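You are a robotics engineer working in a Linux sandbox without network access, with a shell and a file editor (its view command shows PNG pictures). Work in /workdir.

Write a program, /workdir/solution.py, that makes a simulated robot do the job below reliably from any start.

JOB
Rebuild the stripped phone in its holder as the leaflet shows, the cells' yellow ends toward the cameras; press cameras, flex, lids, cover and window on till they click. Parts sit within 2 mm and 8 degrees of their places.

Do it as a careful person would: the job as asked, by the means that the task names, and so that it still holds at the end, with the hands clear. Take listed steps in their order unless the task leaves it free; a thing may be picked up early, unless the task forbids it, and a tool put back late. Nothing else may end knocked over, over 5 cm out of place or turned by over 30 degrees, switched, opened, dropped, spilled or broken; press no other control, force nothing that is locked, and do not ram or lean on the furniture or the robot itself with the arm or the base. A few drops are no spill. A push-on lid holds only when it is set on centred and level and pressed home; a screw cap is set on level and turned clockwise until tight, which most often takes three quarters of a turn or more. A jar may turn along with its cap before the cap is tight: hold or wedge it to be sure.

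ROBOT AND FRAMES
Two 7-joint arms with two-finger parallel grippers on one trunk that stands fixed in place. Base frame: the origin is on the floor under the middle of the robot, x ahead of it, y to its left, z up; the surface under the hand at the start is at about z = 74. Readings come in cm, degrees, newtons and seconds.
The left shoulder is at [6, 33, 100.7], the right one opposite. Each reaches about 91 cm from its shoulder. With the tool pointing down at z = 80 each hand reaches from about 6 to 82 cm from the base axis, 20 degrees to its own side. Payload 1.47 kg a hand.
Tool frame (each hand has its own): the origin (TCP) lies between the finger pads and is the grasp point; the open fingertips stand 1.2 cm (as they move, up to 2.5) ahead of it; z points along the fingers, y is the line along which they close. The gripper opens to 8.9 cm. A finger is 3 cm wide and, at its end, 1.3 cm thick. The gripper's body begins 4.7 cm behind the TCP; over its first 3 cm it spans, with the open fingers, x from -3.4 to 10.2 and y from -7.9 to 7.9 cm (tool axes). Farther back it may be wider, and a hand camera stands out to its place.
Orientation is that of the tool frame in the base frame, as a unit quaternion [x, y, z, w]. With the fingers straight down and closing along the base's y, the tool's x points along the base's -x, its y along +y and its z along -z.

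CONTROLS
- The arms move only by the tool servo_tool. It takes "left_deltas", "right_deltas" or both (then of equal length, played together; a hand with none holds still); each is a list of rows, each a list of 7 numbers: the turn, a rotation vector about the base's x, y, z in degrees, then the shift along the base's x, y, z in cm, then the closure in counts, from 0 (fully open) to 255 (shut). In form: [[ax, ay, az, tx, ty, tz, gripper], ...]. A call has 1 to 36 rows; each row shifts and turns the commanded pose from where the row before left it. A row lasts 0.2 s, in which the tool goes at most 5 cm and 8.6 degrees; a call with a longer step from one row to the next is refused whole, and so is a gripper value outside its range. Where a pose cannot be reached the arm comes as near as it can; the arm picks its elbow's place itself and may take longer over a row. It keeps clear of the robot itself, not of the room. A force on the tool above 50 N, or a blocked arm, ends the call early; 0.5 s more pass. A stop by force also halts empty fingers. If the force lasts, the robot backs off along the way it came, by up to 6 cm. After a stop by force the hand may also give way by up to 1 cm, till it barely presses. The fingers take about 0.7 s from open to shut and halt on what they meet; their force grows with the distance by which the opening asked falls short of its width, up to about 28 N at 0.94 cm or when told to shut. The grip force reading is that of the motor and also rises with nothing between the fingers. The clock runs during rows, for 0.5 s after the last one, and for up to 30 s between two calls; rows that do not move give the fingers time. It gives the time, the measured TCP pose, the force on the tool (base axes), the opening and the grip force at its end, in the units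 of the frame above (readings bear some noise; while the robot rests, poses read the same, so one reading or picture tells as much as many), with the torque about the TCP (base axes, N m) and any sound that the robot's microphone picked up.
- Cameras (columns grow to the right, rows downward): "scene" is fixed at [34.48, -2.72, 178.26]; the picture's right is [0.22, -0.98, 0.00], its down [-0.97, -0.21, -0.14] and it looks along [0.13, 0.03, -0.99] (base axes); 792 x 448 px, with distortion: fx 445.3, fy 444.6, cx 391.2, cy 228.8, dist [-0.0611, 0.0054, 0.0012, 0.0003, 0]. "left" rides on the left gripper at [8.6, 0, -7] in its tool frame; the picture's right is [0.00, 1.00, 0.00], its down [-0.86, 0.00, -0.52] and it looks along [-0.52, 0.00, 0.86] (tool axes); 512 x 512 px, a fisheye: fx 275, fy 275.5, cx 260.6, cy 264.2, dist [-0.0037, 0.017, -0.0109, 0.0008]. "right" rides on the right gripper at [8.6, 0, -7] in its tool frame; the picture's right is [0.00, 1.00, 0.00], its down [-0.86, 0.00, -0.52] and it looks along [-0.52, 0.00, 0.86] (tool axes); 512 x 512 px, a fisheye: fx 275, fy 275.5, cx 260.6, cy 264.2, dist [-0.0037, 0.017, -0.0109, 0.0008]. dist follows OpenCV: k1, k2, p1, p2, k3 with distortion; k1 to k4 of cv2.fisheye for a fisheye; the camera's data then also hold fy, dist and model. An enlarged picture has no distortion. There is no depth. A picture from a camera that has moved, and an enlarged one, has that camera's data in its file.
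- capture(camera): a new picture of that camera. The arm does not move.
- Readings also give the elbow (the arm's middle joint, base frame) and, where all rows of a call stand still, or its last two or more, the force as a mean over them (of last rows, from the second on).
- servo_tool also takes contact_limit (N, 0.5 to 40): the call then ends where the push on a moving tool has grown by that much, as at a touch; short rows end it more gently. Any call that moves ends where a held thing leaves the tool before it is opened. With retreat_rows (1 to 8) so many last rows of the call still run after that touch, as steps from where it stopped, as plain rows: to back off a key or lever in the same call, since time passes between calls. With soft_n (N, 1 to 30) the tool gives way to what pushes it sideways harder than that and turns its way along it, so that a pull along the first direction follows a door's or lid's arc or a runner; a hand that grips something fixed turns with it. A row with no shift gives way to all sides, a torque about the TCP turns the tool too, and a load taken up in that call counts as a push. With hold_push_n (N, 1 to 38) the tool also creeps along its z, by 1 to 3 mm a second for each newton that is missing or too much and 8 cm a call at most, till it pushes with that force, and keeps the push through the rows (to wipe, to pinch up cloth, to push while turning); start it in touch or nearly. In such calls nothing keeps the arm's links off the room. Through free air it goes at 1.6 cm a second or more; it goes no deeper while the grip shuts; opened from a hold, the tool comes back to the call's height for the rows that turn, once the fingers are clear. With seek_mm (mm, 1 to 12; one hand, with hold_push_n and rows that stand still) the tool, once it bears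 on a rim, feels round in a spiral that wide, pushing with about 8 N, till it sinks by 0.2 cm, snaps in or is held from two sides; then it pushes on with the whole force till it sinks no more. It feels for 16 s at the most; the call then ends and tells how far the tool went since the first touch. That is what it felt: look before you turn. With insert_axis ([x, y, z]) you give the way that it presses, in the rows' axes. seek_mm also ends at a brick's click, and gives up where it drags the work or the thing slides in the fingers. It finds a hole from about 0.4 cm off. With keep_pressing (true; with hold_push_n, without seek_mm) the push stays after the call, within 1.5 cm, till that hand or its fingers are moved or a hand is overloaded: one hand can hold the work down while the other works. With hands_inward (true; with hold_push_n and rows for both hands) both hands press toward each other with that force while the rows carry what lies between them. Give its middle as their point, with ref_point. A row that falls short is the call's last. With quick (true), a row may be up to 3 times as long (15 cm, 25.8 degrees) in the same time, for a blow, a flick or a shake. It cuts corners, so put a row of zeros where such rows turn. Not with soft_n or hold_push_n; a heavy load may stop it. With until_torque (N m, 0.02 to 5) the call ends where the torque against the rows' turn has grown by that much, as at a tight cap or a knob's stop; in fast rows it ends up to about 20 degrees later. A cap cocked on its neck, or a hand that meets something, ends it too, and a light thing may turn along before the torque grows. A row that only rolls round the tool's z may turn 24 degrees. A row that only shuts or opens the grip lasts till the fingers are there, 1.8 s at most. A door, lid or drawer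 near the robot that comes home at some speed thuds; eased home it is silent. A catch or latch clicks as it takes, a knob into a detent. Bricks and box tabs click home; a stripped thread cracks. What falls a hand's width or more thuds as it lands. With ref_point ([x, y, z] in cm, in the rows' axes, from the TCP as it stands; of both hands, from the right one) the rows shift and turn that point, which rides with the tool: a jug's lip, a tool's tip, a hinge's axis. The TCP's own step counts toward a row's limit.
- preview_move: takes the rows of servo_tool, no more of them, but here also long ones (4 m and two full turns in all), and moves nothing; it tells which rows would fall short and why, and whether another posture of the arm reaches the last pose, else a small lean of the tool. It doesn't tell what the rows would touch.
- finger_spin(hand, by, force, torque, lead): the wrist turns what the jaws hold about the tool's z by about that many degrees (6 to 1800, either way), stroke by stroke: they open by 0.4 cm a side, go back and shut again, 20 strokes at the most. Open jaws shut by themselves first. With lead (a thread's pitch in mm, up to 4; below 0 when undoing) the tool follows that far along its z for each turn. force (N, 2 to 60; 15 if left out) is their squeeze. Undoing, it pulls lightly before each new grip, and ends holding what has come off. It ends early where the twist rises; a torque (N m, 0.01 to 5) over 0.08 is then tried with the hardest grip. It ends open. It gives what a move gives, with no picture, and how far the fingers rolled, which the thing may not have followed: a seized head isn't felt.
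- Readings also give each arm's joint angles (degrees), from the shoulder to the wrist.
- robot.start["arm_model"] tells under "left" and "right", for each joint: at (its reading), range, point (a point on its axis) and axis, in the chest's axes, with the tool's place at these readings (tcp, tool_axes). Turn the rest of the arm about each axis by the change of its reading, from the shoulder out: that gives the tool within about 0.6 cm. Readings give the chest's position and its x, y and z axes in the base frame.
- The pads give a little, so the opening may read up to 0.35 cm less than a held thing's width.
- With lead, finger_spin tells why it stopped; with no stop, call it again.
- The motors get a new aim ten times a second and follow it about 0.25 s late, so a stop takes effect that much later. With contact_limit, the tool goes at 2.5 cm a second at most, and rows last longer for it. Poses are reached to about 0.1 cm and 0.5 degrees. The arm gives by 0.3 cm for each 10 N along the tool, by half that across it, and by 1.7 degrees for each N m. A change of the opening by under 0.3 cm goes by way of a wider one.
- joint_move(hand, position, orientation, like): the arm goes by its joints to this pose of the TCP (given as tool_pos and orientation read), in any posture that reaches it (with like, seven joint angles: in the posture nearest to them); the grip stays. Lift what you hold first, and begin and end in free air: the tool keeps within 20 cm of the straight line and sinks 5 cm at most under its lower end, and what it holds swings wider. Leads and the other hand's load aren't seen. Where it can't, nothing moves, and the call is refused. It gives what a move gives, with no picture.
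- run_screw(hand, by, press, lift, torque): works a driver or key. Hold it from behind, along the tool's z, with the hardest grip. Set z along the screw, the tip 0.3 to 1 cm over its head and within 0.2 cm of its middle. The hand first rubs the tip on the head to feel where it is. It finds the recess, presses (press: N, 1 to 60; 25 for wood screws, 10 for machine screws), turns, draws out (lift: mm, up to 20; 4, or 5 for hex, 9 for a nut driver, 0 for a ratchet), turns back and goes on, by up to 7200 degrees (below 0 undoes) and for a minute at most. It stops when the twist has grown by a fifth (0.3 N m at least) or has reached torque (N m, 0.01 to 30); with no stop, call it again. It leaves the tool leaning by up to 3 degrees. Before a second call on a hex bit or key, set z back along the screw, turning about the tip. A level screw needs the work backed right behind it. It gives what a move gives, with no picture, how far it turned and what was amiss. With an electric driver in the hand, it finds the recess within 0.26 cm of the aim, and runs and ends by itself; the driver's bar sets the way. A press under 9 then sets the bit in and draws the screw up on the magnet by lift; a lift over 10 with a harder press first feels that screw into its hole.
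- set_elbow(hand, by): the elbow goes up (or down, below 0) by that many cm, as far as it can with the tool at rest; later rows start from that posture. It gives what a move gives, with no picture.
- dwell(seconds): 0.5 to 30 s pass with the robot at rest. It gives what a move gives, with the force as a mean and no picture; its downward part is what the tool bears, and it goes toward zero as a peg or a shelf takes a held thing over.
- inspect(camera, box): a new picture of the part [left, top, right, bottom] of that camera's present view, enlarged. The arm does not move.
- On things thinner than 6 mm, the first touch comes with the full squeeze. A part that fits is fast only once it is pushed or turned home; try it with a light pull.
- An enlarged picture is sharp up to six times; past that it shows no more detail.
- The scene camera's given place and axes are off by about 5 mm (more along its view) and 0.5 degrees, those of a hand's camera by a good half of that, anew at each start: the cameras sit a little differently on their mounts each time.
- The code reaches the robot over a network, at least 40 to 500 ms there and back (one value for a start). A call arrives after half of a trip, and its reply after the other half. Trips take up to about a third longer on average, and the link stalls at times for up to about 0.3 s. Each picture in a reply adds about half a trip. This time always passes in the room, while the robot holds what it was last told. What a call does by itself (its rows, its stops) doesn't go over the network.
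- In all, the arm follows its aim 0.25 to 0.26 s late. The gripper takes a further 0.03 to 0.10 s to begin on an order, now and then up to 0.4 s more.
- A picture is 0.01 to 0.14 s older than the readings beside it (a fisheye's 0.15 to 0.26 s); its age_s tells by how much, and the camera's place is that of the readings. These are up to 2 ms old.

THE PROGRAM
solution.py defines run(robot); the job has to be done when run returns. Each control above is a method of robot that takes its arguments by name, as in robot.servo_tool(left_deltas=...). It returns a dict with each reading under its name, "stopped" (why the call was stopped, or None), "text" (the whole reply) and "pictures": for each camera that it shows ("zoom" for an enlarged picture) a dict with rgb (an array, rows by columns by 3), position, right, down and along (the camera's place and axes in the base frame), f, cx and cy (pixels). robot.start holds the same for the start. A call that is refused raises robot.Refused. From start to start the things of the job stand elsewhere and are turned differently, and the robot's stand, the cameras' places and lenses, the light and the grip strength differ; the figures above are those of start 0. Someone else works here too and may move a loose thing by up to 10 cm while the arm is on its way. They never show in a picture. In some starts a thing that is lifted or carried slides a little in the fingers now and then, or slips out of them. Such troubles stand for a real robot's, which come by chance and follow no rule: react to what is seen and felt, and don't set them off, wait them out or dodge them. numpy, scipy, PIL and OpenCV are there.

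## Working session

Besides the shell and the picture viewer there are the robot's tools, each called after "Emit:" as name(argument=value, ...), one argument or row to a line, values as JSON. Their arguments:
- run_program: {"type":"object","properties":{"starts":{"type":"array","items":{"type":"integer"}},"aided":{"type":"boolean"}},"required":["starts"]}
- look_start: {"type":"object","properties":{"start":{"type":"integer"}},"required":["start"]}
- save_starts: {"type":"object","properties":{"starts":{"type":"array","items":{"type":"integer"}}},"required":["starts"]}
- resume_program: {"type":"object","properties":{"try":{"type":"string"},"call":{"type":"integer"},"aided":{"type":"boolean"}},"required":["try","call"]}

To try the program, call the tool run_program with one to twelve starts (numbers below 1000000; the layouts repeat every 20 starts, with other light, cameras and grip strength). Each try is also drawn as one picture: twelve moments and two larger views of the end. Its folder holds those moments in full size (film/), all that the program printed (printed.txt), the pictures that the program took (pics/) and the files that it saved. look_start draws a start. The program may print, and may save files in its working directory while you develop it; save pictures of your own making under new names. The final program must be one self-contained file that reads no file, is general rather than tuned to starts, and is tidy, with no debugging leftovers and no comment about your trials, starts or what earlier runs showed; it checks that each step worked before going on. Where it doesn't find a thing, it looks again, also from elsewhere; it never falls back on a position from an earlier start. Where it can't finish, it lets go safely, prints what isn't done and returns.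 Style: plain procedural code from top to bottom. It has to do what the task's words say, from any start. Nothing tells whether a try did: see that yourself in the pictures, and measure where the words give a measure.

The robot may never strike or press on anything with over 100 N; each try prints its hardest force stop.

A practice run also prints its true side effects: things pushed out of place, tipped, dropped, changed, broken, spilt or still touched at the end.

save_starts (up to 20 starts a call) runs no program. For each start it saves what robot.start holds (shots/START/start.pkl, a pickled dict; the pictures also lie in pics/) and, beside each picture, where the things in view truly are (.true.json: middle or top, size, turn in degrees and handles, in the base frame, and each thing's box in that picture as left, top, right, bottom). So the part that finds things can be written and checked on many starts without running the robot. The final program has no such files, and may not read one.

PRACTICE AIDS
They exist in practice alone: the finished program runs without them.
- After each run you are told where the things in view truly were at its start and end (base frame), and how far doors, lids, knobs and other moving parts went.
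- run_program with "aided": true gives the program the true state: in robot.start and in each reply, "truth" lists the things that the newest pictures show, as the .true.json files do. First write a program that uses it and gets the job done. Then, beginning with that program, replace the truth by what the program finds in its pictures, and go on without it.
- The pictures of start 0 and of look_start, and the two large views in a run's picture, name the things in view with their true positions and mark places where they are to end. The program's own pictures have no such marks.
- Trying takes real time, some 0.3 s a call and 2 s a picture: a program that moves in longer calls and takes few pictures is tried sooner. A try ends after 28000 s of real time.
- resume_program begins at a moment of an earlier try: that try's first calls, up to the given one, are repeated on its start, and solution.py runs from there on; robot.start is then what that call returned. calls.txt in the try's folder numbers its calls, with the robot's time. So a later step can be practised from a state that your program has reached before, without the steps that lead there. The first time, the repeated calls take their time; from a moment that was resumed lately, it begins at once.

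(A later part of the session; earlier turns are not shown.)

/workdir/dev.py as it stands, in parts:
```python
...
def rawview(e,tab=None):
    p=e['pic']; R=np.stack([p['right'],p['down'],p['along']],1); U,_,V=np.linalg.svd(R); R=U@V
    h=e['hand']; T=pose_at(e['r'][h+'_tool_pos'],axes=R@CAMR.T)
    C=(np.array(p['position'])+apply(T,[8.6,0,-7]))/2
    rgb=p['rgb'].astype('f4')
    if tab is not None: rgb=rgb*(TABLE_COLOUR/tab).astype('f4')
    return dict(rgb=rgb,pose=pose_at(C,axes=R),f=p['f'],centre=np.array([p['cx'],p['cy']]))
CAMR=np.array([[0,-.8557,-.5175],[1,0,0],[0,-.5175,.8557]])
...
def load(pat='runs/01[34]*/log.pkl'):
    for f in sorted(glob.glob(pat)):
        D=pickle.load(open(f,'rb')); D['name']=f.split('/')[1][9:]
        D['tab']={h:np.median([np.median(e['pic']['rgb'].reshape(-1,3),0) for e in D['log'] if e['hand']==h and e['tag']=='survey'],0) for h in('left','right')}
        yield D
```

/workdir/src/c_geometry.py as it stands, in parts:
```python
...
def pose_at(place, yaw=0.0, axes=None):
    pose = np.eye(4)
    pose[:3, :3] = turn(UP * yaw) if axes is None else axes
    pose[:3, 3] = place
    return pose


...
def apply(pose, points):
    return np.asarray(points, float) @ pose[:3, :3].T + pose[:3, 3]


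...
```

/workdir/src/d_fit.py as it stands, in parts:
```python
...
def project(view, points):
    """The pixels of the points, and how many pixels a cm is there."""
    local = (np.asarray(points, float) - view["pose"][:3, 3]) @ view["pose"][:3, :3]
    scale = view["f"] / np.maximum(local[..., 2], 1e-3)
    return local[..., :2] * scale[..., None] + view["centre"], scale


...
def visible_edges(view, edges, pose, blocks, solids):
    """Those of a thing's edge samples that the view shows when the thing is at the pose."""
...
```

```bash
cd /workdir && cat dev.py lib0.py layouts.py ex7.py
```

```text
import glob,pickle,os
for f in sorted(glob.glob('/workdir/src/*.py')): exec(compile(open(f).read(),f,'exec'))
np.set_printoptions(precision=3,suppress=True,linewidth=220)
NAME={'battery cell':'cell','vibration motor':'motor','flex bridge':'flex','copper shield lid':'copper lid','teal back cover':'cover','camera window':'window'}
def short(n): return NAME.get(n,n)
def rawview(e,tab=None):
    p=e['pic']; R=np.stack([p['right'],p['down'],p['along']],1); U,_,V=np.linalg.svd(R); R=U@V
    h=e['hand']; T=pose_at(e['r'][h+'_tool_pos'],axes=R@CAMR.T)
    C=(np.array(p['position'])+apply(T,[8.6,0,-7]))/2
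    rgb=p['rgb'].astype('f4')
    if tab is not None: rgb=rgb*(TABLE_COLOUR/tab).astype('f4')
    return dict(rgb=rgb,pose=pose_at(C,axes=R),f=p['f'],centre=np.array([p['cx'],p['cy']]))
CAMR=np.array([[0,-.8557,-.5175],[1,0,0],[0,-.5175,.8557]])
def draw(view,items,rot=True):
    im=np.clip(view['rgb'],0,255).astype('u1')[...,::-1].copy()
    for edges,blocks,pose,col,*so in items:
        sh=visible_edges(view,edges,pose,blocks,so[0] if so else ())
        for u in project(view,apply(pose,sh[:,0]))[0]: cv2.circle(im,(int(u[0]*16),int(u[1]*16)),20,col,-1,cv2.LINE_AA,4)
    return im[::-1,::-1].copy() if rot else im
def sheet(ims,size=340,out='tmp/m.png',labels=None,n=None):
    ims=[cv2.resize(i,(size,size),interpolation=cv2.INTER_AREA) for i in ims]
    for i,l in zip(ims,labels or []): cv2.putText(i,l,(3,14),0,.45,(0,255,255),1)
    n=n or min(len(ims),1700//size)
    while len(ims)%n: ims.append(ims[0]*0)
    cv2.imwrite(out,np.vstack([np.hstack(ims[i:i+n]) for i in range(0,len(ims),n)]))
def load(pat='runs/01[34]*/log.pkl'):
    for f in sorted(glob.glob(pat)):
        D=pickle.load(open(f,'rb')); D['name']=f.split('/')[1][9:]
        D['tab']={h:np.median([np.median(e['pic']['rgb'].reshape(-1,3),0) for e in D['log'] if e['hand']==h and e['tag']=='survey'],0) for h in('left','right')}
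        yield D
import numpy as np, cv2, json, pickle, time
from scipy.spatial.transform import Rotation as Rot

DOWN = np.array([[-1.,0,0],[0,1,0],[0,0,-1]])
def Rz(d): return Rot.from_euler('z',d,degrees=True).as_matrix()
def Ry(d): return Rot.from_euler('y',d,degrees=True).as_matrix()
def Rx(d): return Rot.from_euler('x',d,degrees=True).as_matrix()
class Arm:
    def __init__(s,robot,hand,r):
        s.robot=robot; s.hand=hand; s.r=r
        s.p=np.array(r[hand+'_tool_pos'],float); s.R=Rot.from_quat(r[hand+'_orientation']).as_matrix(); s.g=0
    def meas(s,r=None):
        r=r or s.r
        return np.array(r[s.hand+'_tool_pos'],float), Rot.from_quat(r[s.hand+'_orientation']).as_matrix()
    def rows(s,p,R,g,step=4.0,ang=8.0,extra=0):
        rv=Rot.from_matrix(R@s.R.T).as_rotvec(degrees=True); d=np.array(p,float)-s.p
        n=max(1,int(np.ceil(max(np.linalg.norm(d)/step,np.linalg.norm(rv)/ang))))
        return [list(rv/n)+list(d/n)+[g] for _ in range(n)]+[[0]*6+[g]]*extra
    def go(s,p=None,R=None,g=None,step=4.0,ang=8.0,extra=0,**kw):
        p=s.p if p is None else np.array(p,float); R=s.R if R is None else R; g=s.g if g is None else g
        rows=s.rows(p,R,g,step,ang,extra)
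        for i in range(0,len(rows),36):
            s.r=s.robot.servo_tool(**{s.hand+'_deltas':rows[i:i+36]},**kw)
            if s.r['stopped']: break
        s.g=g
        if s.r['stopped']:
            print('STOP',s.r['stopped']); s.p,s.R=s.meas()
        else: s.p,s.R=p.copy(),R.copy()
        return s.r
CAMP=np.array([8.6,0,-7.]); 
def project(pic,P):
    P=np.atleast_2d(P)-np.asarray(pic['position'])
    c=np.stack([P@pic['right'],P@pic['down'],P@pic['along']],-1)
    if pic.get('model')=='fisheye':
        r=np.hypot(c[:,0],c[:,1])+1e-12; th=np.arctan2(r,c[:,2]); k=pic['dist']
        td=th*(1+k[0]*th**2+k[1]*th**4+k[2]*th**6+k[3]*th**8)
        return np.stack([pic['cx']+pic['f']*td*c[:,0]/r,pic['cy']+pic['fy']*td*c[:,1]/r],-1)
    return np.stack([pic['cx']+pic['f']*c[:,0]/c[:,2],pic['cy']+pic['f']*c[:,1]/c[:,2]],-1)
def zoom_at(robot,hand,pic,P,half):
    u=project(pic,P)[0]
    box=[int(max(0,u[0]-half)),int(max(0,u[1]-half)),int(min(511,u[0]+half)),int(min(511,u[1]+half))]
    return robot.inspect(camera=hand,box=box)
def goyaw(A,p,yaw,g=None,extra=1):
    y0=getattr(A,'yaw',0.); d=np.array(p,float)-A.p; g=A.g if g is None else g
    n=max(1,int(np.ceil(max(np.linalg.norm(d)/4.5,abs(yaw-y0)/8.4))))
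    rows=[[0,0,(yaw-y0)/n]+list(d/n)+[g]]*n+[[0]*6+[g]]*extra
    for i in range(0,len(rows),36):
        A.r=A.robot.servo_tool(**{A.hand+'_deltas':rows[i:i+36]})
        if A.r['stopped'] or 'out of reach' in A.r['text']: print('TROUBLE',A.r['text'][-400:])
    A.p=np.array(p,float); A.R=Rz(yaw-y0)@A.R; A.yaw=yaw; A.g=g
def posture(hand,p,yaw):
    s=1 if hand=='right' else -1
    d=np.array(p[:2])-[6,-33*s]; az=np.degrees(np.arctan2(d[1],d[0]))
    r=np.hypot(*d)-7.6; z=p[2]+24.7-100.65; L1,L2=29.77,35.12; D=np.hypot(r,z)
    a=np.degrees(np.arccos(np.clip((L1*L1+D*D-L2*L2)/(2*L1*D),-1,1))); b=np.degrees(np.arccos(np.clip((L1*L1+L2*L2-D*D)/(2*L1*L2),-1,1)))
    j2=np.degrees(np.arctan2(r,z))-a-10.16; j4=180-b+22.91
    j7=(s*(az-yaw))%360-180
    return [s*az,j2,0,j4,0,180-j2-j4,j7]
def jm(A,p,yaw):
    R=Rz(yaw)@DOWN; q=posture(A.hand,p,yaw)
    A.r=A.robot.joint_move(hand=A.hand,position=[float(v) for v in p],orientation=Rot.from_matrix(R).as_quat().tolist(),like=[float(v) for v in q])
    A.p=np.array(p,float); A.R=R; A.yaw=yaw
    if A.r['stopped']: print('STOP',A.r['stopped']); A.p,A.R=A.meas()
    return q
LAYOUTS=[((53.5, 0), {'main board': [66.1, 20.4], 'usb board': [54.8, 19.4], 'flex bridge': [63.3, -12.5], 'teal back cover': [64.4, -28.9], 'loudspeaker': [40.8, 0.5]}), ((38.5, -10), {'main board': [61.0, -7.9], 'usb board': [35.9, -34.4], 'flex bridge': [30.3, -0.5], 'teal back cover': [41.7, -43.7], 'loudspeaker': [53.3, -29.3]}), ((43.5, -10), {'main board': [36.5, 8.0], 'usb board': [49.4, -19.2], 'flex bridge': [33.8, -34.6], 'teal back cover': [47.1, -33.1], 'loudspeaker': [39.1, -19.8]}), ((48.5, -5), {'main board': [35.1, -1.2], 'usb board': [33.9, -29.3], 'flex bridge': [69.7, -14.9], 'teal back cover': [55.0, -28.0], 'loudspeaker': [54.6, 11.6]}),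 ((38.5, -5), {'main board': [46.5, -17.7], 'usb board': [25.1, -13.9], 'flex bridge': [58.1, -16.7], 'teal back cover': [32.2, -32.3], 'loudspeaker': [24.7, -2.4]}), ((38.5, 0), {'main board': [42.0, 20.2], 'usb board': [30.7, 8.9], 'flex bridge': [45.3, -15.8], 'teal back cover': [33.6, -18.9], 'loudspeaker': [44.0, 9.8]}), ((43.5, -10), {'main board': [48.8, 13.5], 'usb board': [41.9, -22.5], 'flex bridge': [58.9, -26.9], 'teal back cover': [38.6, -35.3], 'loudspeaker': [51.9, -24.1]}), ((38.5, -10), {'main board': [32.0, 20.9], 'usb board': [46.1, -20.1], 'flex bridge': [58.5, -23.4], 'teal back cover': [44.8, -37.4], 'loudspeaker': [37.2, -25.2]}), ((38.5, -5), {'main board': [43.2, 10.9], 'usb board': [28.3, 17.7], 'flex bridge': [28.5, -30.7], 'teal back cover': [41.1, -24.9], 'loudspeaker': [61.5, -0.2]}), ((48.5, -15), {'main board': [53.5, 2.0], 'usb board': [40.5, -24.0], 'flex bridge': [42.2, -31.4], 'teal back cover': [49.1, -40.3], 'loudspeaker': [42.2, -2.2]}), ((43.5, -10), {'main board': [55.4, 19.5], 'usb board': [32.4, -15.3], 'flex bridge': [49.9, -17.0], 'teal back cover': [47.8, -30.0], 'loudspeaker': [31.4, 3.7]}), ((38.5, -5), {'main board': [33.8, 4.1], 'usb board': [40.7, 7.6], 'flex bridge': [33.5, -19.2], 'teal back cover': [32.2, -32.3], 'loudspeaker': [45.1, -17.7]}), ((43.5, -5), {'main board': [35.4, -13.9], 'usb board': [51.7, -18.5], 'flex bridge': [50.0, -24.9], 'teal back cover': [51.4, -35.0], 'loudspeaker': [58.4, -16.1]}), ((38.5, -5), {'main board': [35.6, -18.4], 'usb board': [34.9, 13.3], 'flex bridge': [50.4, 11.8], 'teal back cover': [49.8, -28.7], 'loudspeaker': [39.1, 7.4]}), ((38.5, 0), {'main board': [27.2, 11.3], 'usb board': [55.7, -18.2], 'flex bridge': [25.7, -3.6], 'teal back cover': [32.8, -23.1], 'loudspeaker': [25.5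, -10.8]}), ((43.5, -15), {'main board': [29.4, -14.5], 'usb board': [50.8, -27.5], 'flex bridge': [32.8, -43.5], 'teal back cover': [45.9, -41.7], 'loudspeaker': [36.4, -6.5]}), ((38.5, 0), {'main board': [39.9, 15.8], 'usb board': [41.1, 10.4], 'flex bridge': [43.7, -19.7], 'teal back cover': [34.4, -24.0], 'loudspeaker': [50.7, -15.4]}), ((48.5, -5), {'main board': [39.3, 22.1], 'usb board': [55.1, -16.9], 'flex bridge': [57.9, -29.4], 'teal back cover': [44.7, -31.1], 'loudspeaker': [73.5, -3.4]}), ((38.5, -5), {'main board': [54.0, 12.7], 'usb board': [43.9, -15.7], 'flex bridge': [61.1, -17.7], 'teal back cover': [29.7, -26.0], 'loudspeaker': [44.2, -28.4]}), ((38.5, -5), {'main board': [28.8, 16.2], 'usb board': [41.0, -17.1], 'flex bridge': [43.3, -24.0], 'teal back cover': [40.5, -37.8], 'loudspeaker': [48.1, 7.2]})]
def layout_holder(truth):
    T={t['name']:t['centre'][:2] for t in truth}
    return np.array(min(LAYOUTS,key=lambda l:np.median([np.hypot(*(np.array(T[k])-l[1][k])) for k in l[1] if k in T]))[0]+(74.,))
def run(robot):
    np.set_printoptions(precision=2,suppress=True,linewidth=200)
    r=robot.start
    log=[]; seen={}
    def note(r):
        for t in r.get('truth',[]):
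            k=(t['name'],)
            if t['name']=='battery cell':
                ks=[k for k in seen if k[0]=='battery cell']
                near=[k for k in ks if np.hypot(*(np.array(seen[k]['centre'])-t['centre'])[:2])<1]
                k=near[0] if near else (t['name'],len(ks))
            seen[k]=t
    note(r)
    arms=dict(right=Arm(robot,'right',r),left=Arm(robot,'left',r))
    def shot(hand,tag,box):
        A=arms[hand]
        r=robot.inspect(camera=hand,box=[int(np.clip(b,0,512)) for b in box]); note(r)
        log.append(dict(tag=tag,hand=hand,cmd=A.p.copy(),R=A.R.copy(),r={k:v for k,v in A.r.items() if k not in('pictures','truth')},pic=r['pictures']['zoom'],truth=r.get('truth')))
    def go(A,p,yaw):
        try: q=jm(A,p,yaw)
        except robot.Refused as e: print('REFUSED',A.hand,p,yaw,str(e)[:100]); return False
        if 'leant' in A.r['text']: print('LEANT',A.hand,p,yaw)
        return True
    def rho(hand,p): return np.hypot(p[0]-6,p[1]-(33 if hand=='left' else -33))
    def ok(hand,p,yaw): return 25<rho(hand,p)<70 and abs(posture(hand,p,yaw)[6])<160
    def park(hand):
        A=arms[hand]
        if A.p[2]<95: go(A,np.r_[A.p[:2],95],A.yaw)
        go(A,*(([38,40,105],180) if hand=='left' else ([32,-38,108],-90)))
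    H=layout_holder(r['truth']); print(H)
    park('left')
    go(arms['right'],[44,-7,106],180); shot('right','x',[130,40,390,300])
    spots=[(H[0]+dx,H[1]+dy) for j,dy in enumerate((-34,-18,-2,14,28)) for dx in ((-12,2,16) if j%2 else (16,2,-12))]
    for hand in ('right','left'):
        A=arms[hand]
        for s in spots:
            if (rho('right',s)<rho('left',s))!=(hand=='right'): continue
            c=[]
            for yaw in (0,90,180,270):
                p=np.r_[s,94]+Rz(yaw)@[8.6,0,0]
                if ok(hand,p,yaw): c.append((np.hypot(*(p-H+[3,0,0])[:2])+(30 if p[0]>H[0]+12 and yaw!=180 else 0),yaw,p))
            if not c: print('no view',s); continue
            _,yaw,p=min(c,key=lambda x:x[0])
            if go(A,p,yaw): shot(hand,'survey',[150,4,370,224])
        shot(hand,'fingers',[112,140,412,440])
        for yaw in (45,135,225,315):
            p=np.r_[H[:2],84]+Rz(yaw)@[5,0,0]
            if ok(hand,p,yaw) and go(A,p,yaw): shot(hand,'holder',[130,40,390,300])
        if hand=='right': park(hand)
    for hand in ('left','right'):
        A=arms[hand]
        for k in list(seen):
            t=seen[k]
            if t['name'] in('end guide','parts rest','thumb nut','phone leaflet') or not any(w in t['name'] for w in ('cell','earp','board','speaker','motor','camera','flex','lid','cover')): continue
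            c=np.array(t['centre'])
            if (rho('right',c)<rho('left',c))!=(hand=='right'): continue
            big=max(t['size'])
            p=np.r_[c[:2],max(c[2]+6.2,80.5)+(0 if big<8 else 4)]
            cs=[(np.hypot(*(p+Rz(y)@[-8.6,0,0]-H)[:2]),y) for y in t['yaw']+np.arange(4)*90 if ok(hand,p,y)]
            if not cs: print('no reach',k,c); continue
            yaw=min(cs)[1]; f=Rz(yaw)@[1,0,0]
            if not go(A,p,yaw): continue
            cp=A.p-f*8.6+[0,0,7]; al=f*.5175-np.array([0,0,.8557])
            pic=dict(position=cp,along=al,right=Rz(yaw)@[0,1,0],down=f*.8557+[0,0,.5175],f=275,cx=260.6,cy=264.2)
            u=project(pic,c)[0]; half=max(45,(big*.6+1)/np.linalg.norm(c-cp)*275)
            shot(hand,t['name'],[u[0]-half,u[1]-half,u[0]+half,u[1]+half])
        park(hand)
    print(len(seen),len(log))
    pickle.dump(dict(log=log,H=H,start=robot.start,seen=seen),open('log.pkl','wb'))
```

```bash
cd /workdir && cat show.py t10.py t5.py && ls runs/014* -d && ls runs/014_start30 && cat shots/0/pics/*scene*.true.json | head -c 5000
```

```text
import pickle,cv2,numpy as np,sys
D=pickle.load(open(sys.argv[1]+'/log.pkl','rb')); L=D['log']
sel=sys.argv[2]; size=int(sys.argv[3]) if len(sys.argv)>3 else 320
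ims=[]
for i,e in enumerate(L):
    if (sel=='parts' and e['tag'] not in('survey','holder','fingers','x')) or e['tag'] in sel.split(','):
        im=e['pic']['rgb'][::-1,::-1,::-1]; h,w=im.shape[:2]
        im=cv2.copyMakeBorder(im,0,max(h,w)-h,0,max(h,w)-w,0)
        im=cv2.resize(im,(size,size),interpolation=cv2.INTER_AREA); cv2.putText(im,'%d %s %s'%(i,e['hand'][0],e['tag']),(3,14),0,.5,(0,255,255),1); ims.append(im)
n=min(len(ims),1700//size)
while len(ims)%n: ims.append(ims[0]*0)
cv2.imwrite('tmp/m.png',np.vstack([np.hstack(ims[i:i+n]) for i in range(0,len(ims),n)]))
exec(open('dev.py').read())
import time
m=MODELS['holder']; out=[]; ims=[]
for D in load():
    e=D['log'][0]; tab=np.median(e['pic']['rgb'].reshape(-1,3),0); v=rawview(e,tab); t0=time.time()
    c=sorted([c for pl in busy_plans(v,76.6,np.array([15,-50]),np.array([80,40])) for c in rough_poses(pl,'holder',count=3)],key=lambda c:-c[0])
    p=c[0][1]; r=[]
    for q in (p,p@pose_at(NONE,180)):
        r.append(fit(v,m['edges'],m['blocks'],q,[1,1,.5,.5,.5,10],[.5,.3,.2,.1]))
    p=max(r,key=lambda x:x[1])[0]
    s=''
    for e in D['log']:
        if e['tag']!='holder': continue
        v=rawview(e,D['tab'][e['hand']])
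        q=rough_poses(plan_round(v,p[:3,3],11),'holder',count=1)[0][1]
        q,sh=max([fit(v,m['edges'],m['blocks'],qq,[1,1,1,1,1,10],[.4,.25,.15,.08,.05,.04]) for qq in (q,q@pose_at(NONE,180))],key=lambda x:x[1])
        out.append(dict(D=D['name'],e=e,tab=D['tab'][e['hand']],pose=q,share=sh)); s+=' %.2f/%d'%(sh,round(yaw_of(q)))
    print(D['name'],np.round([x[0] for x in c[:3]],2),np.round([x[1] for x in r],2),(p[:3,3]-D['H']).round(1),round(yaw_of(p)),s,round(time.time()-t0,1))
pickle.dump(out,open('tmp/hold.pkl','wb'))
sheet([draw(rawview(o['e'],o['tab']),[(m['edges'],m['blocks'],o['pose'],(0,0,255))]) for o in out[:3]],560)
exec(open('dev.py').read())
import sys
res=pickle.load(open('tmp/res.pkl','rb'))
def owner(blocks,ed):
    o=[]
    for p,t in zip(ed[:,0],ed[:,1]):
        c=[(abs(depth_in(b,p))+min(abs(p[2]-b[6]),abs(p[2]-b[5]) if b[6]>b[5] else 9,0 if t[2]>.9 and b[6]>b[5] else 9),i) for i,b in enumerate(blocks)]
        o.append(min(c)[1])
    return np.array(o)
def calib(n,views,fixed_outer=True):
    blocks=[list(b) for b in SHAPES[n]]; B=len(blocks); b0=np.array([b[:7] for b in blocks],float)
    poses=[p for v,p in views]
    for reach in ((.1,.08,.05,.04,.03,.03,.03,.03) if 'board' in n or n in('cover','motor','loudspeaker') else (.025,)*5):
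        reach*=max(1,MODELS[n]['size']/4)
        ed=edges_of([b[:5]+[b[6] if abs(b[5]-b[6])<1e-6 else b[5]]+b[6:] for b in blocks],MODELS[n]['size']/20); H=np.zeros((5*B,5*B)); g=np.zeros(5*B); allm=[];allo=[]
        for i,(v,_) in enumerate(views):
            p,sh=fit(v,ed,blocks,poses[i],[1,1,1,.3,.3,20],[reach],prior=pose_at(poses[i][:3,3],yaw_of(poses[i]))); poses[i]=p
            s=visible_edges(v,ed,p,blocks,()); o=owner(blocks,s)
            found,across,st=find_edges(v,moved_edges(s,p),reach)
            P=apply(p,s[:,0]); u,sc=project(v,P); miss=((found-u)*across).sum(1)/sc
            pull=np.c_[across,-((u-v['centre'])*across).sum(1)/v['f']]@v['pose'][:3,:3].T
            Jp=np.c_[pull,np.radians(np.cross(P-p[:3,3],pull))]; pl=pull@p[:3,:3]
            J=np.zeros((len(s),5*B))
            for k in range(len(s)):
                b=blocks[o[k]]; q=s[k,0]; j=5*o[k]
                J[k,j:j+2]=pl[k,:2]
                if b[4]*2>=b[2]-1e-6: J[k,j+2]=pl[k]@s[k,2]/2
                else: J[k,j+2:j+4]=pl[k,:2]*(q[:2]-b[:2])/np.array(b[2:4])
                if abs(q[2]-b[6])<1e-6:
                    par=o[k] if b[6]>b[5] else max(jj for jj in range(o[k]) if blocks[jj][6]>blocks[jj][5] and (jj==0 or depth_in(blocks[jj],q)>-.01))
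                    J[k,5*par+4]=pl[k,2]
            w=st**2/(st**2+9)/(1+(miss/(reach/3))**2)/.01**2
            A=Jp.T*w@Jp+np.diag([0,0,1e-3,1/.1**2,1/.1**2,1e-3]); Bm=Jp.T*w@J
            H+=J.T*w@J-Bm.T@np.linalg.solve(A,Bm); g+=J.T@(w*miss)-Bm.T@np.linalg.solve(A,Jp.T@(w*miss))
            allm+=list(miss*np.sign((pl*s[:,2]).sum(1)+1e-9)); allo+=list(o*2+(s[:,0,2]<1e-6))
        pr=np.ones(5*B)*10; pr[:4]=1e12
        if n in FIXTOP: pr[4]=1e12
        d=np.linalg.solve(H+np.diag(pr),g)
        old=[b[6] for b in blocks]
        for i,b in enumerate(blocks):
            circ=b[4]*2>=b[2]-1e-6
            for k in range(4): b[k]+=d[5*i+k]
            if circ: b[3]=b[2]; b[4]=b[2]/2
        for i,b in enumerate(blocks):
            if SHAPES[n][i][6]>SHAPES[n][i][5]:
                for bb in blocks:
                    for k in (5,6):
                        if bb[k]==old[i]: bb[k]=old[i]+d[5*i+4]+1e-12*(i+1)
    allm=np.array(allm);allo=np.array(allo)
    print(n,len(views))
    for i,b in enumerate(blocks): print('    ',np.round(b[:7],3).tolist(),b[7],'res %.3f'%np.median(abs(allm[allo==2*i])), 'foot %.3f'%np.median(allm[allo==2*i+1]) if (allo==2*i+1).any() else '')
FIXTOP=('flex','usb board','main board')
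for n in (sys.argv[1:] or MODELS):
    views=[(rawview(r['e'],r['tab']),r['pose']) for r in res if r['n']==n and r['flat'] and r['share']>.6]
    if views: calib(n,views)
runs/014_start30
runs/014_start31
runs/014_start32
runs/014_start33
runs/014_start34
runs/014_start35
runs/014_start36
runs/014_start37
runs/014_start38
runs/014_start39
calls.txt
film
film.png
log.pkl
pics
printed.txt
solution.py
{"time_s": 0.0, "things": [{"name": "battery cell", "centre": [50.4, -20.3, 74.3], "size": [2.4, 5.4, 0.6], "yaw": 76.0, "tilt": 0, "foot_top_z": [74.0, 74.5], "box": [479, 233, 492, 245]}, {"name": "battery cell", "centre": [48.6, 17.2, 74.3], "size": [2.4, 5.4, 0.6], "yaw": -134.0, "tilt": 0, "foot_top_z": [74.0, 74.5], "box": [315, 208, 339, 228]}, {"name": "earpiece", "centre": [73.3, -13.8, 74.3], "size": [1.6, 0.8, 0.5], "yaw": -9.0, "tilt": 0, "foot_top_z": [74.0, 74.5], "box": [471, 145, 477, 153]}, {"name": "main board", "centre": [66.1, 20.4, 74.3], "size": [3.2, 2.6, 0.6], "yaw": 138.0, "tilt": 0, "foot_top_z": [74.0, 74.5], "box": [324, 140, 340, 155]}, {"name": "usb board", "centre": [54.8, 19.4, 74.3], "size": [1.9, 1.9, 0.6], "yaw": 140.0, "tilt": 0, "foot_top_z": [74.0, 74.5], "box": [320, 187, 330, 197]}, {"name": "loudspeaker", "centre": [40.8, 0.5, 74.3], "size": [1.4, 1.9, 0.5], "yaw": 135.0, "tilt": 0, "foot_top_z": [74.0, 74.5]}, {"name": "vibration motor", "centre": [43.1, -14.0, 74.3], "size": [1.1, 1.1, 0.5], "yaw": 133.0, "tilt": 0, "foot_top_z": [74.0, 74.5]}, {"name": "front camera", "centre": [65.0, -20.2, 74.3], "size": [0.9, 0.9, 0.5], "yaw": 32.0, "tilt": 0, "foot_top_z": [74.0, 74.5]}, {"name": "wide camera", "centre": [57.1, -13.8, 74.4], "size": [1.5, 1.5, 0.7], "yaw": -172.0, "tilt": 0, "foot_top_z": [74.0, 74.7], "box": [457, 209, 464, 216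]}, {"name": "zoom camera", "centre": [43.9, 24.8, 74.4], "size": [1.2, 1.2, 0.7], "yaw": 138.0, "tilt": 0, "foot_top_z": [74.0, 74.7], "box": [288, 227, 295, 233]}, {"name": "flex bridge", "centre": [63.3, -12.5, 74.3], "size": [1.0, 7.4, 0.6], "yaw": 46.0, "tilt": 0, "foot_top_z": [74.0, 74.5], "box": [447, 177, 474, 196]}, {"name": "copper shield lid", "centre": [41.0, 1.7, 74.6], "size": [2.2, 1.7, 0.5], "yaw": -139.0, "tilt": 16, "foot_top_z": [74.0, 75.2], "box": [378, 258, 387, 269]}, {"name": "speaker lid", "centre": [49.4, 9.0, 74.2], "size": [1.7, 2.2, 0.4], "yaw": 138.0, "tilt": 0, "foot_top_z": [74.0, 74.4], "box": [356, 217, 366, 228]}, {"name": "teal back cover", "centre": [64.4, -28.9, 74.5], "size": [5.9, 12.8, 1.0], "yaw": 87.0, "tilt": 0, "foot_top_z": [74.0, 75.0], "box": [510, 169, 546, 225]}, {"name": "camera window", "centre": [72.6, -19.9, 74.2], "size": [2.1, 3.8, 0.4], "yaw": 155.0, "tilt": 0, "foot_top_z": [74.0, 74.4], "box": [490, 150, 506, 165]}, {"name": "end guide", "centre": [54.2, 42.5, 75.1], "size": [7.4, 2.8, 2.2], "yaw": -88.0, "tilt": 0, "foot_top_z": [74.0, 76.2], "box": [216, 164, 250, 183]}]}
```

```bash
cd /workdir && python3 show.py runs/014_start30 holder,fingers 512; ls start0/pics
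```

```text
000_left.json
000_left.png
000_right.json
000_right.png
000_scene.json
000_scene.png
```

View /workdir/tmp/m.png

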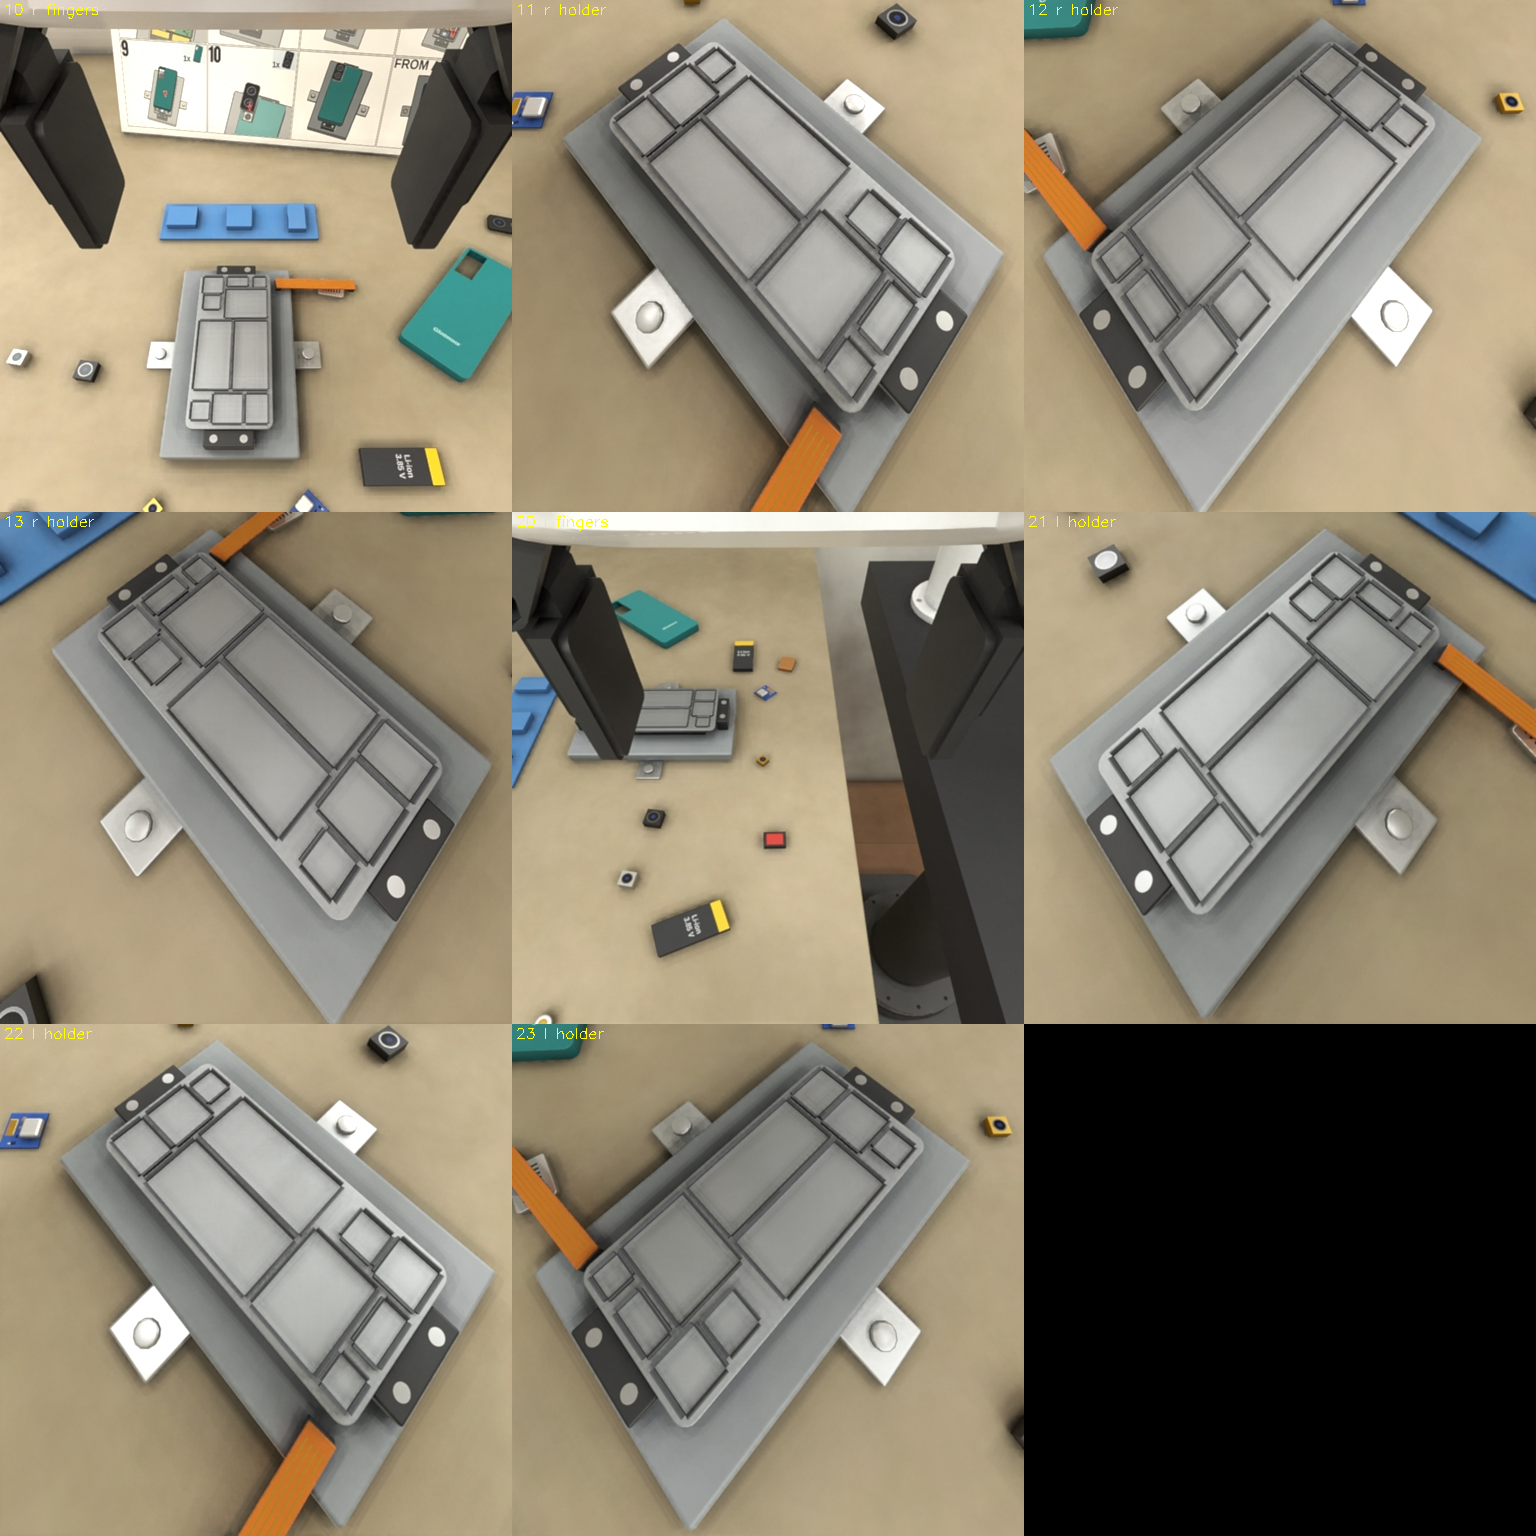

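View /workdir/start0/pics/000_scene.png

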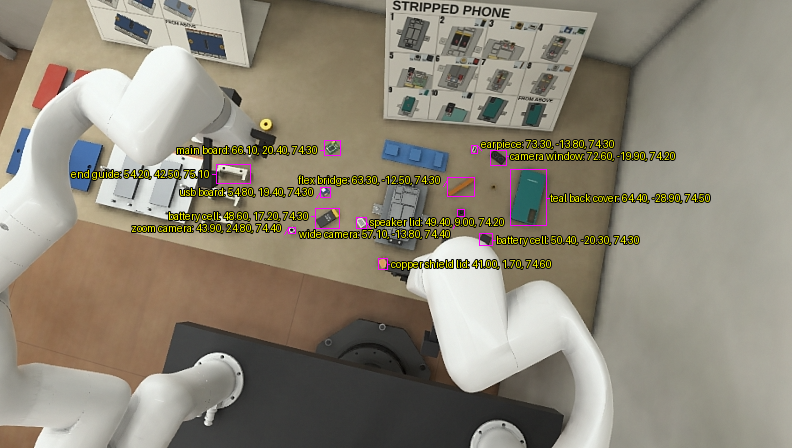

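```bash
cd /workdir && export OMP_NUM_THREADS=1 && cat > t11.py <<'E'
exec(open('dev.py').read())
D=next(load('runs/014_start30/log.pkl'))
e=[e for e in D['log'] if e['tag']=='fingers'][0]
v=rawview(e,D['tab'][e['hand']]); v['pose']=pose_at([8.6,0,-7],axes=CAMR.T.T if 0 else CAMR)
print(CAMR, v['f'], v['centre'])
im=np.clip((v['rgb']/255)**.6*255,0,255).astype('u1')[...,::-1]
k=3; im=cv2.resize(im,None,fx=k,fy=k,interpolation=cv2.INTER_CUBIC)
for s in (1,-1):
  for w,col in ((2.2,(0,0,255)),(3.0,(0,255,0))):
    for z in (1.25,-2.5):
      for x in (w/2,-w/2):
        for y in (4.445,4.445+.65,4.445+1.3):
            u=(project(v,[x,s*y,z])[0]+.5)*k-.5; cv2.circle(im,(int(u[0]),int(u[1])),3,col,-1)
cv2.imwrite('tmp/m.png',im[::-1,::-1][:850])
E
python3 t11.py
```

```text
[[ 0.    -0.856 -0.517]
 [ 1.     0.     0.   ]
 [ 0.    -0.517  0.856]] 355.0 [252.7 202.4]
```

View /workdir/tmp/m.png

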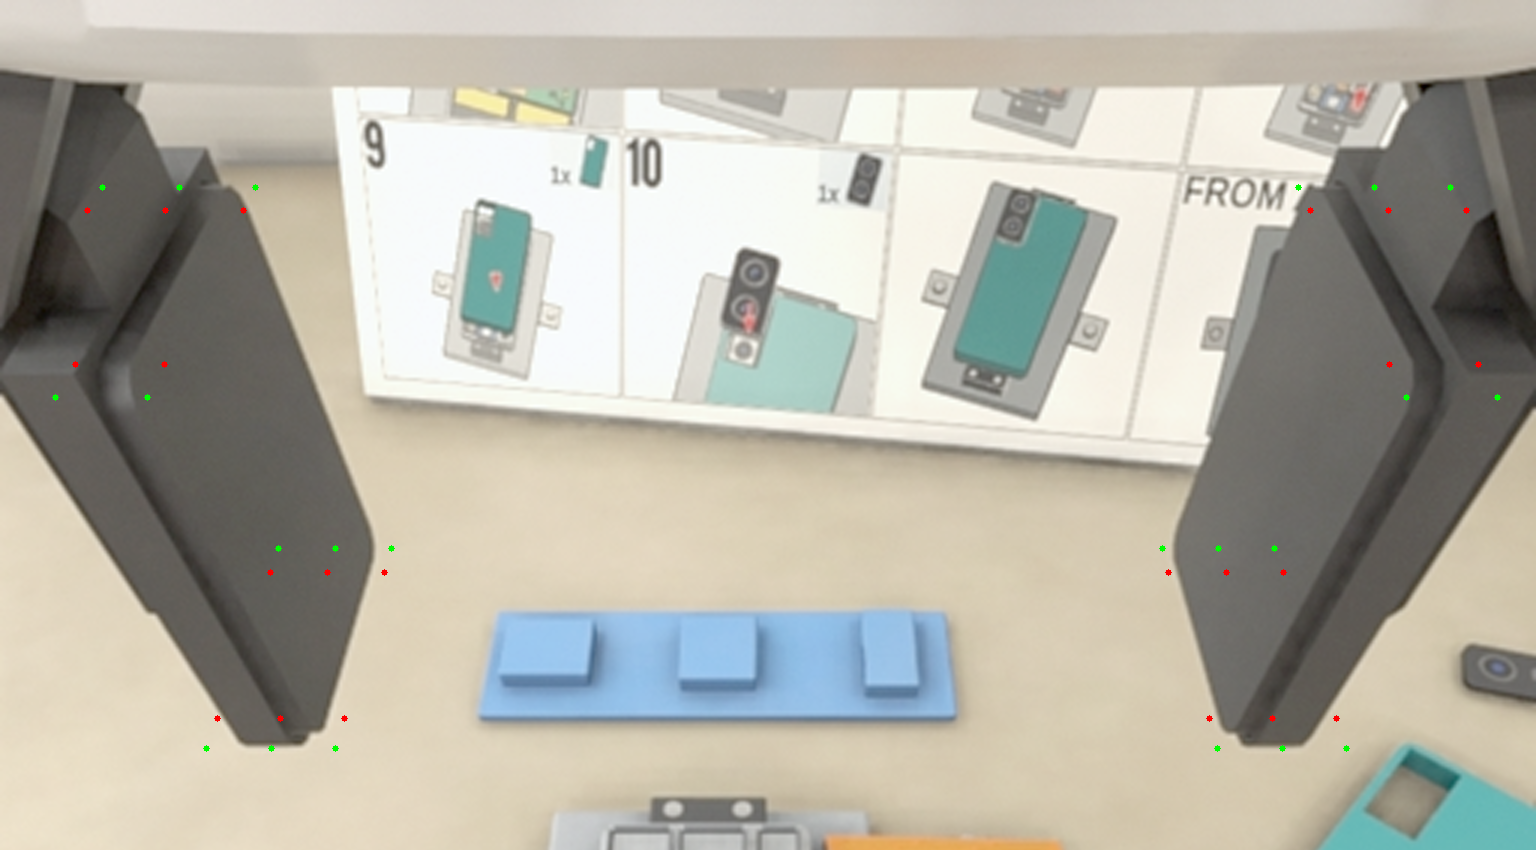

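```bash
cd /workdir && export OMP_NUM_THREADS=1 && cat > t12.py <<'E'
exec(open('dev.py').read())
out=pickle.load(open('tmp/hold.pkl','rb'))
m=MODELS['holder']
def big(v,items,k=2,g=.8):
    im=np.clip((np.clip(v['rgb'],0,255)/255)**g*255,0,255).astype('u1')[...,::-1]
    im=cv2.resize(im,None,fx=k,fy=k,interpolation=cv2.INTER_CUBIC)
    for edges,blocks,pose,col,*so in items:
        sh=visible_edges(v,edges,pose,blocks,so[0] if so else ())
        for u in (project(v,apply(pose,sh[:,0]))[0]+.5)*k-.5: cv2.circle(im,(int(u[0]*16),int(u[1]*16)),24,col,-1,cv2.LINE_AA,4)
    return im[::-1,::-1].copy()
o=[o for o in out if o['share']>.84]
print(len(o))
o=o[3]
v=rawview(o['e'],o['tab'])
cv2.imwrite('tmp/m.png',big(v,[(m['edges'],m['blocks'],o['pose'],(0,0,255))],3))
E
python3 t12.py
```

```text
34
```

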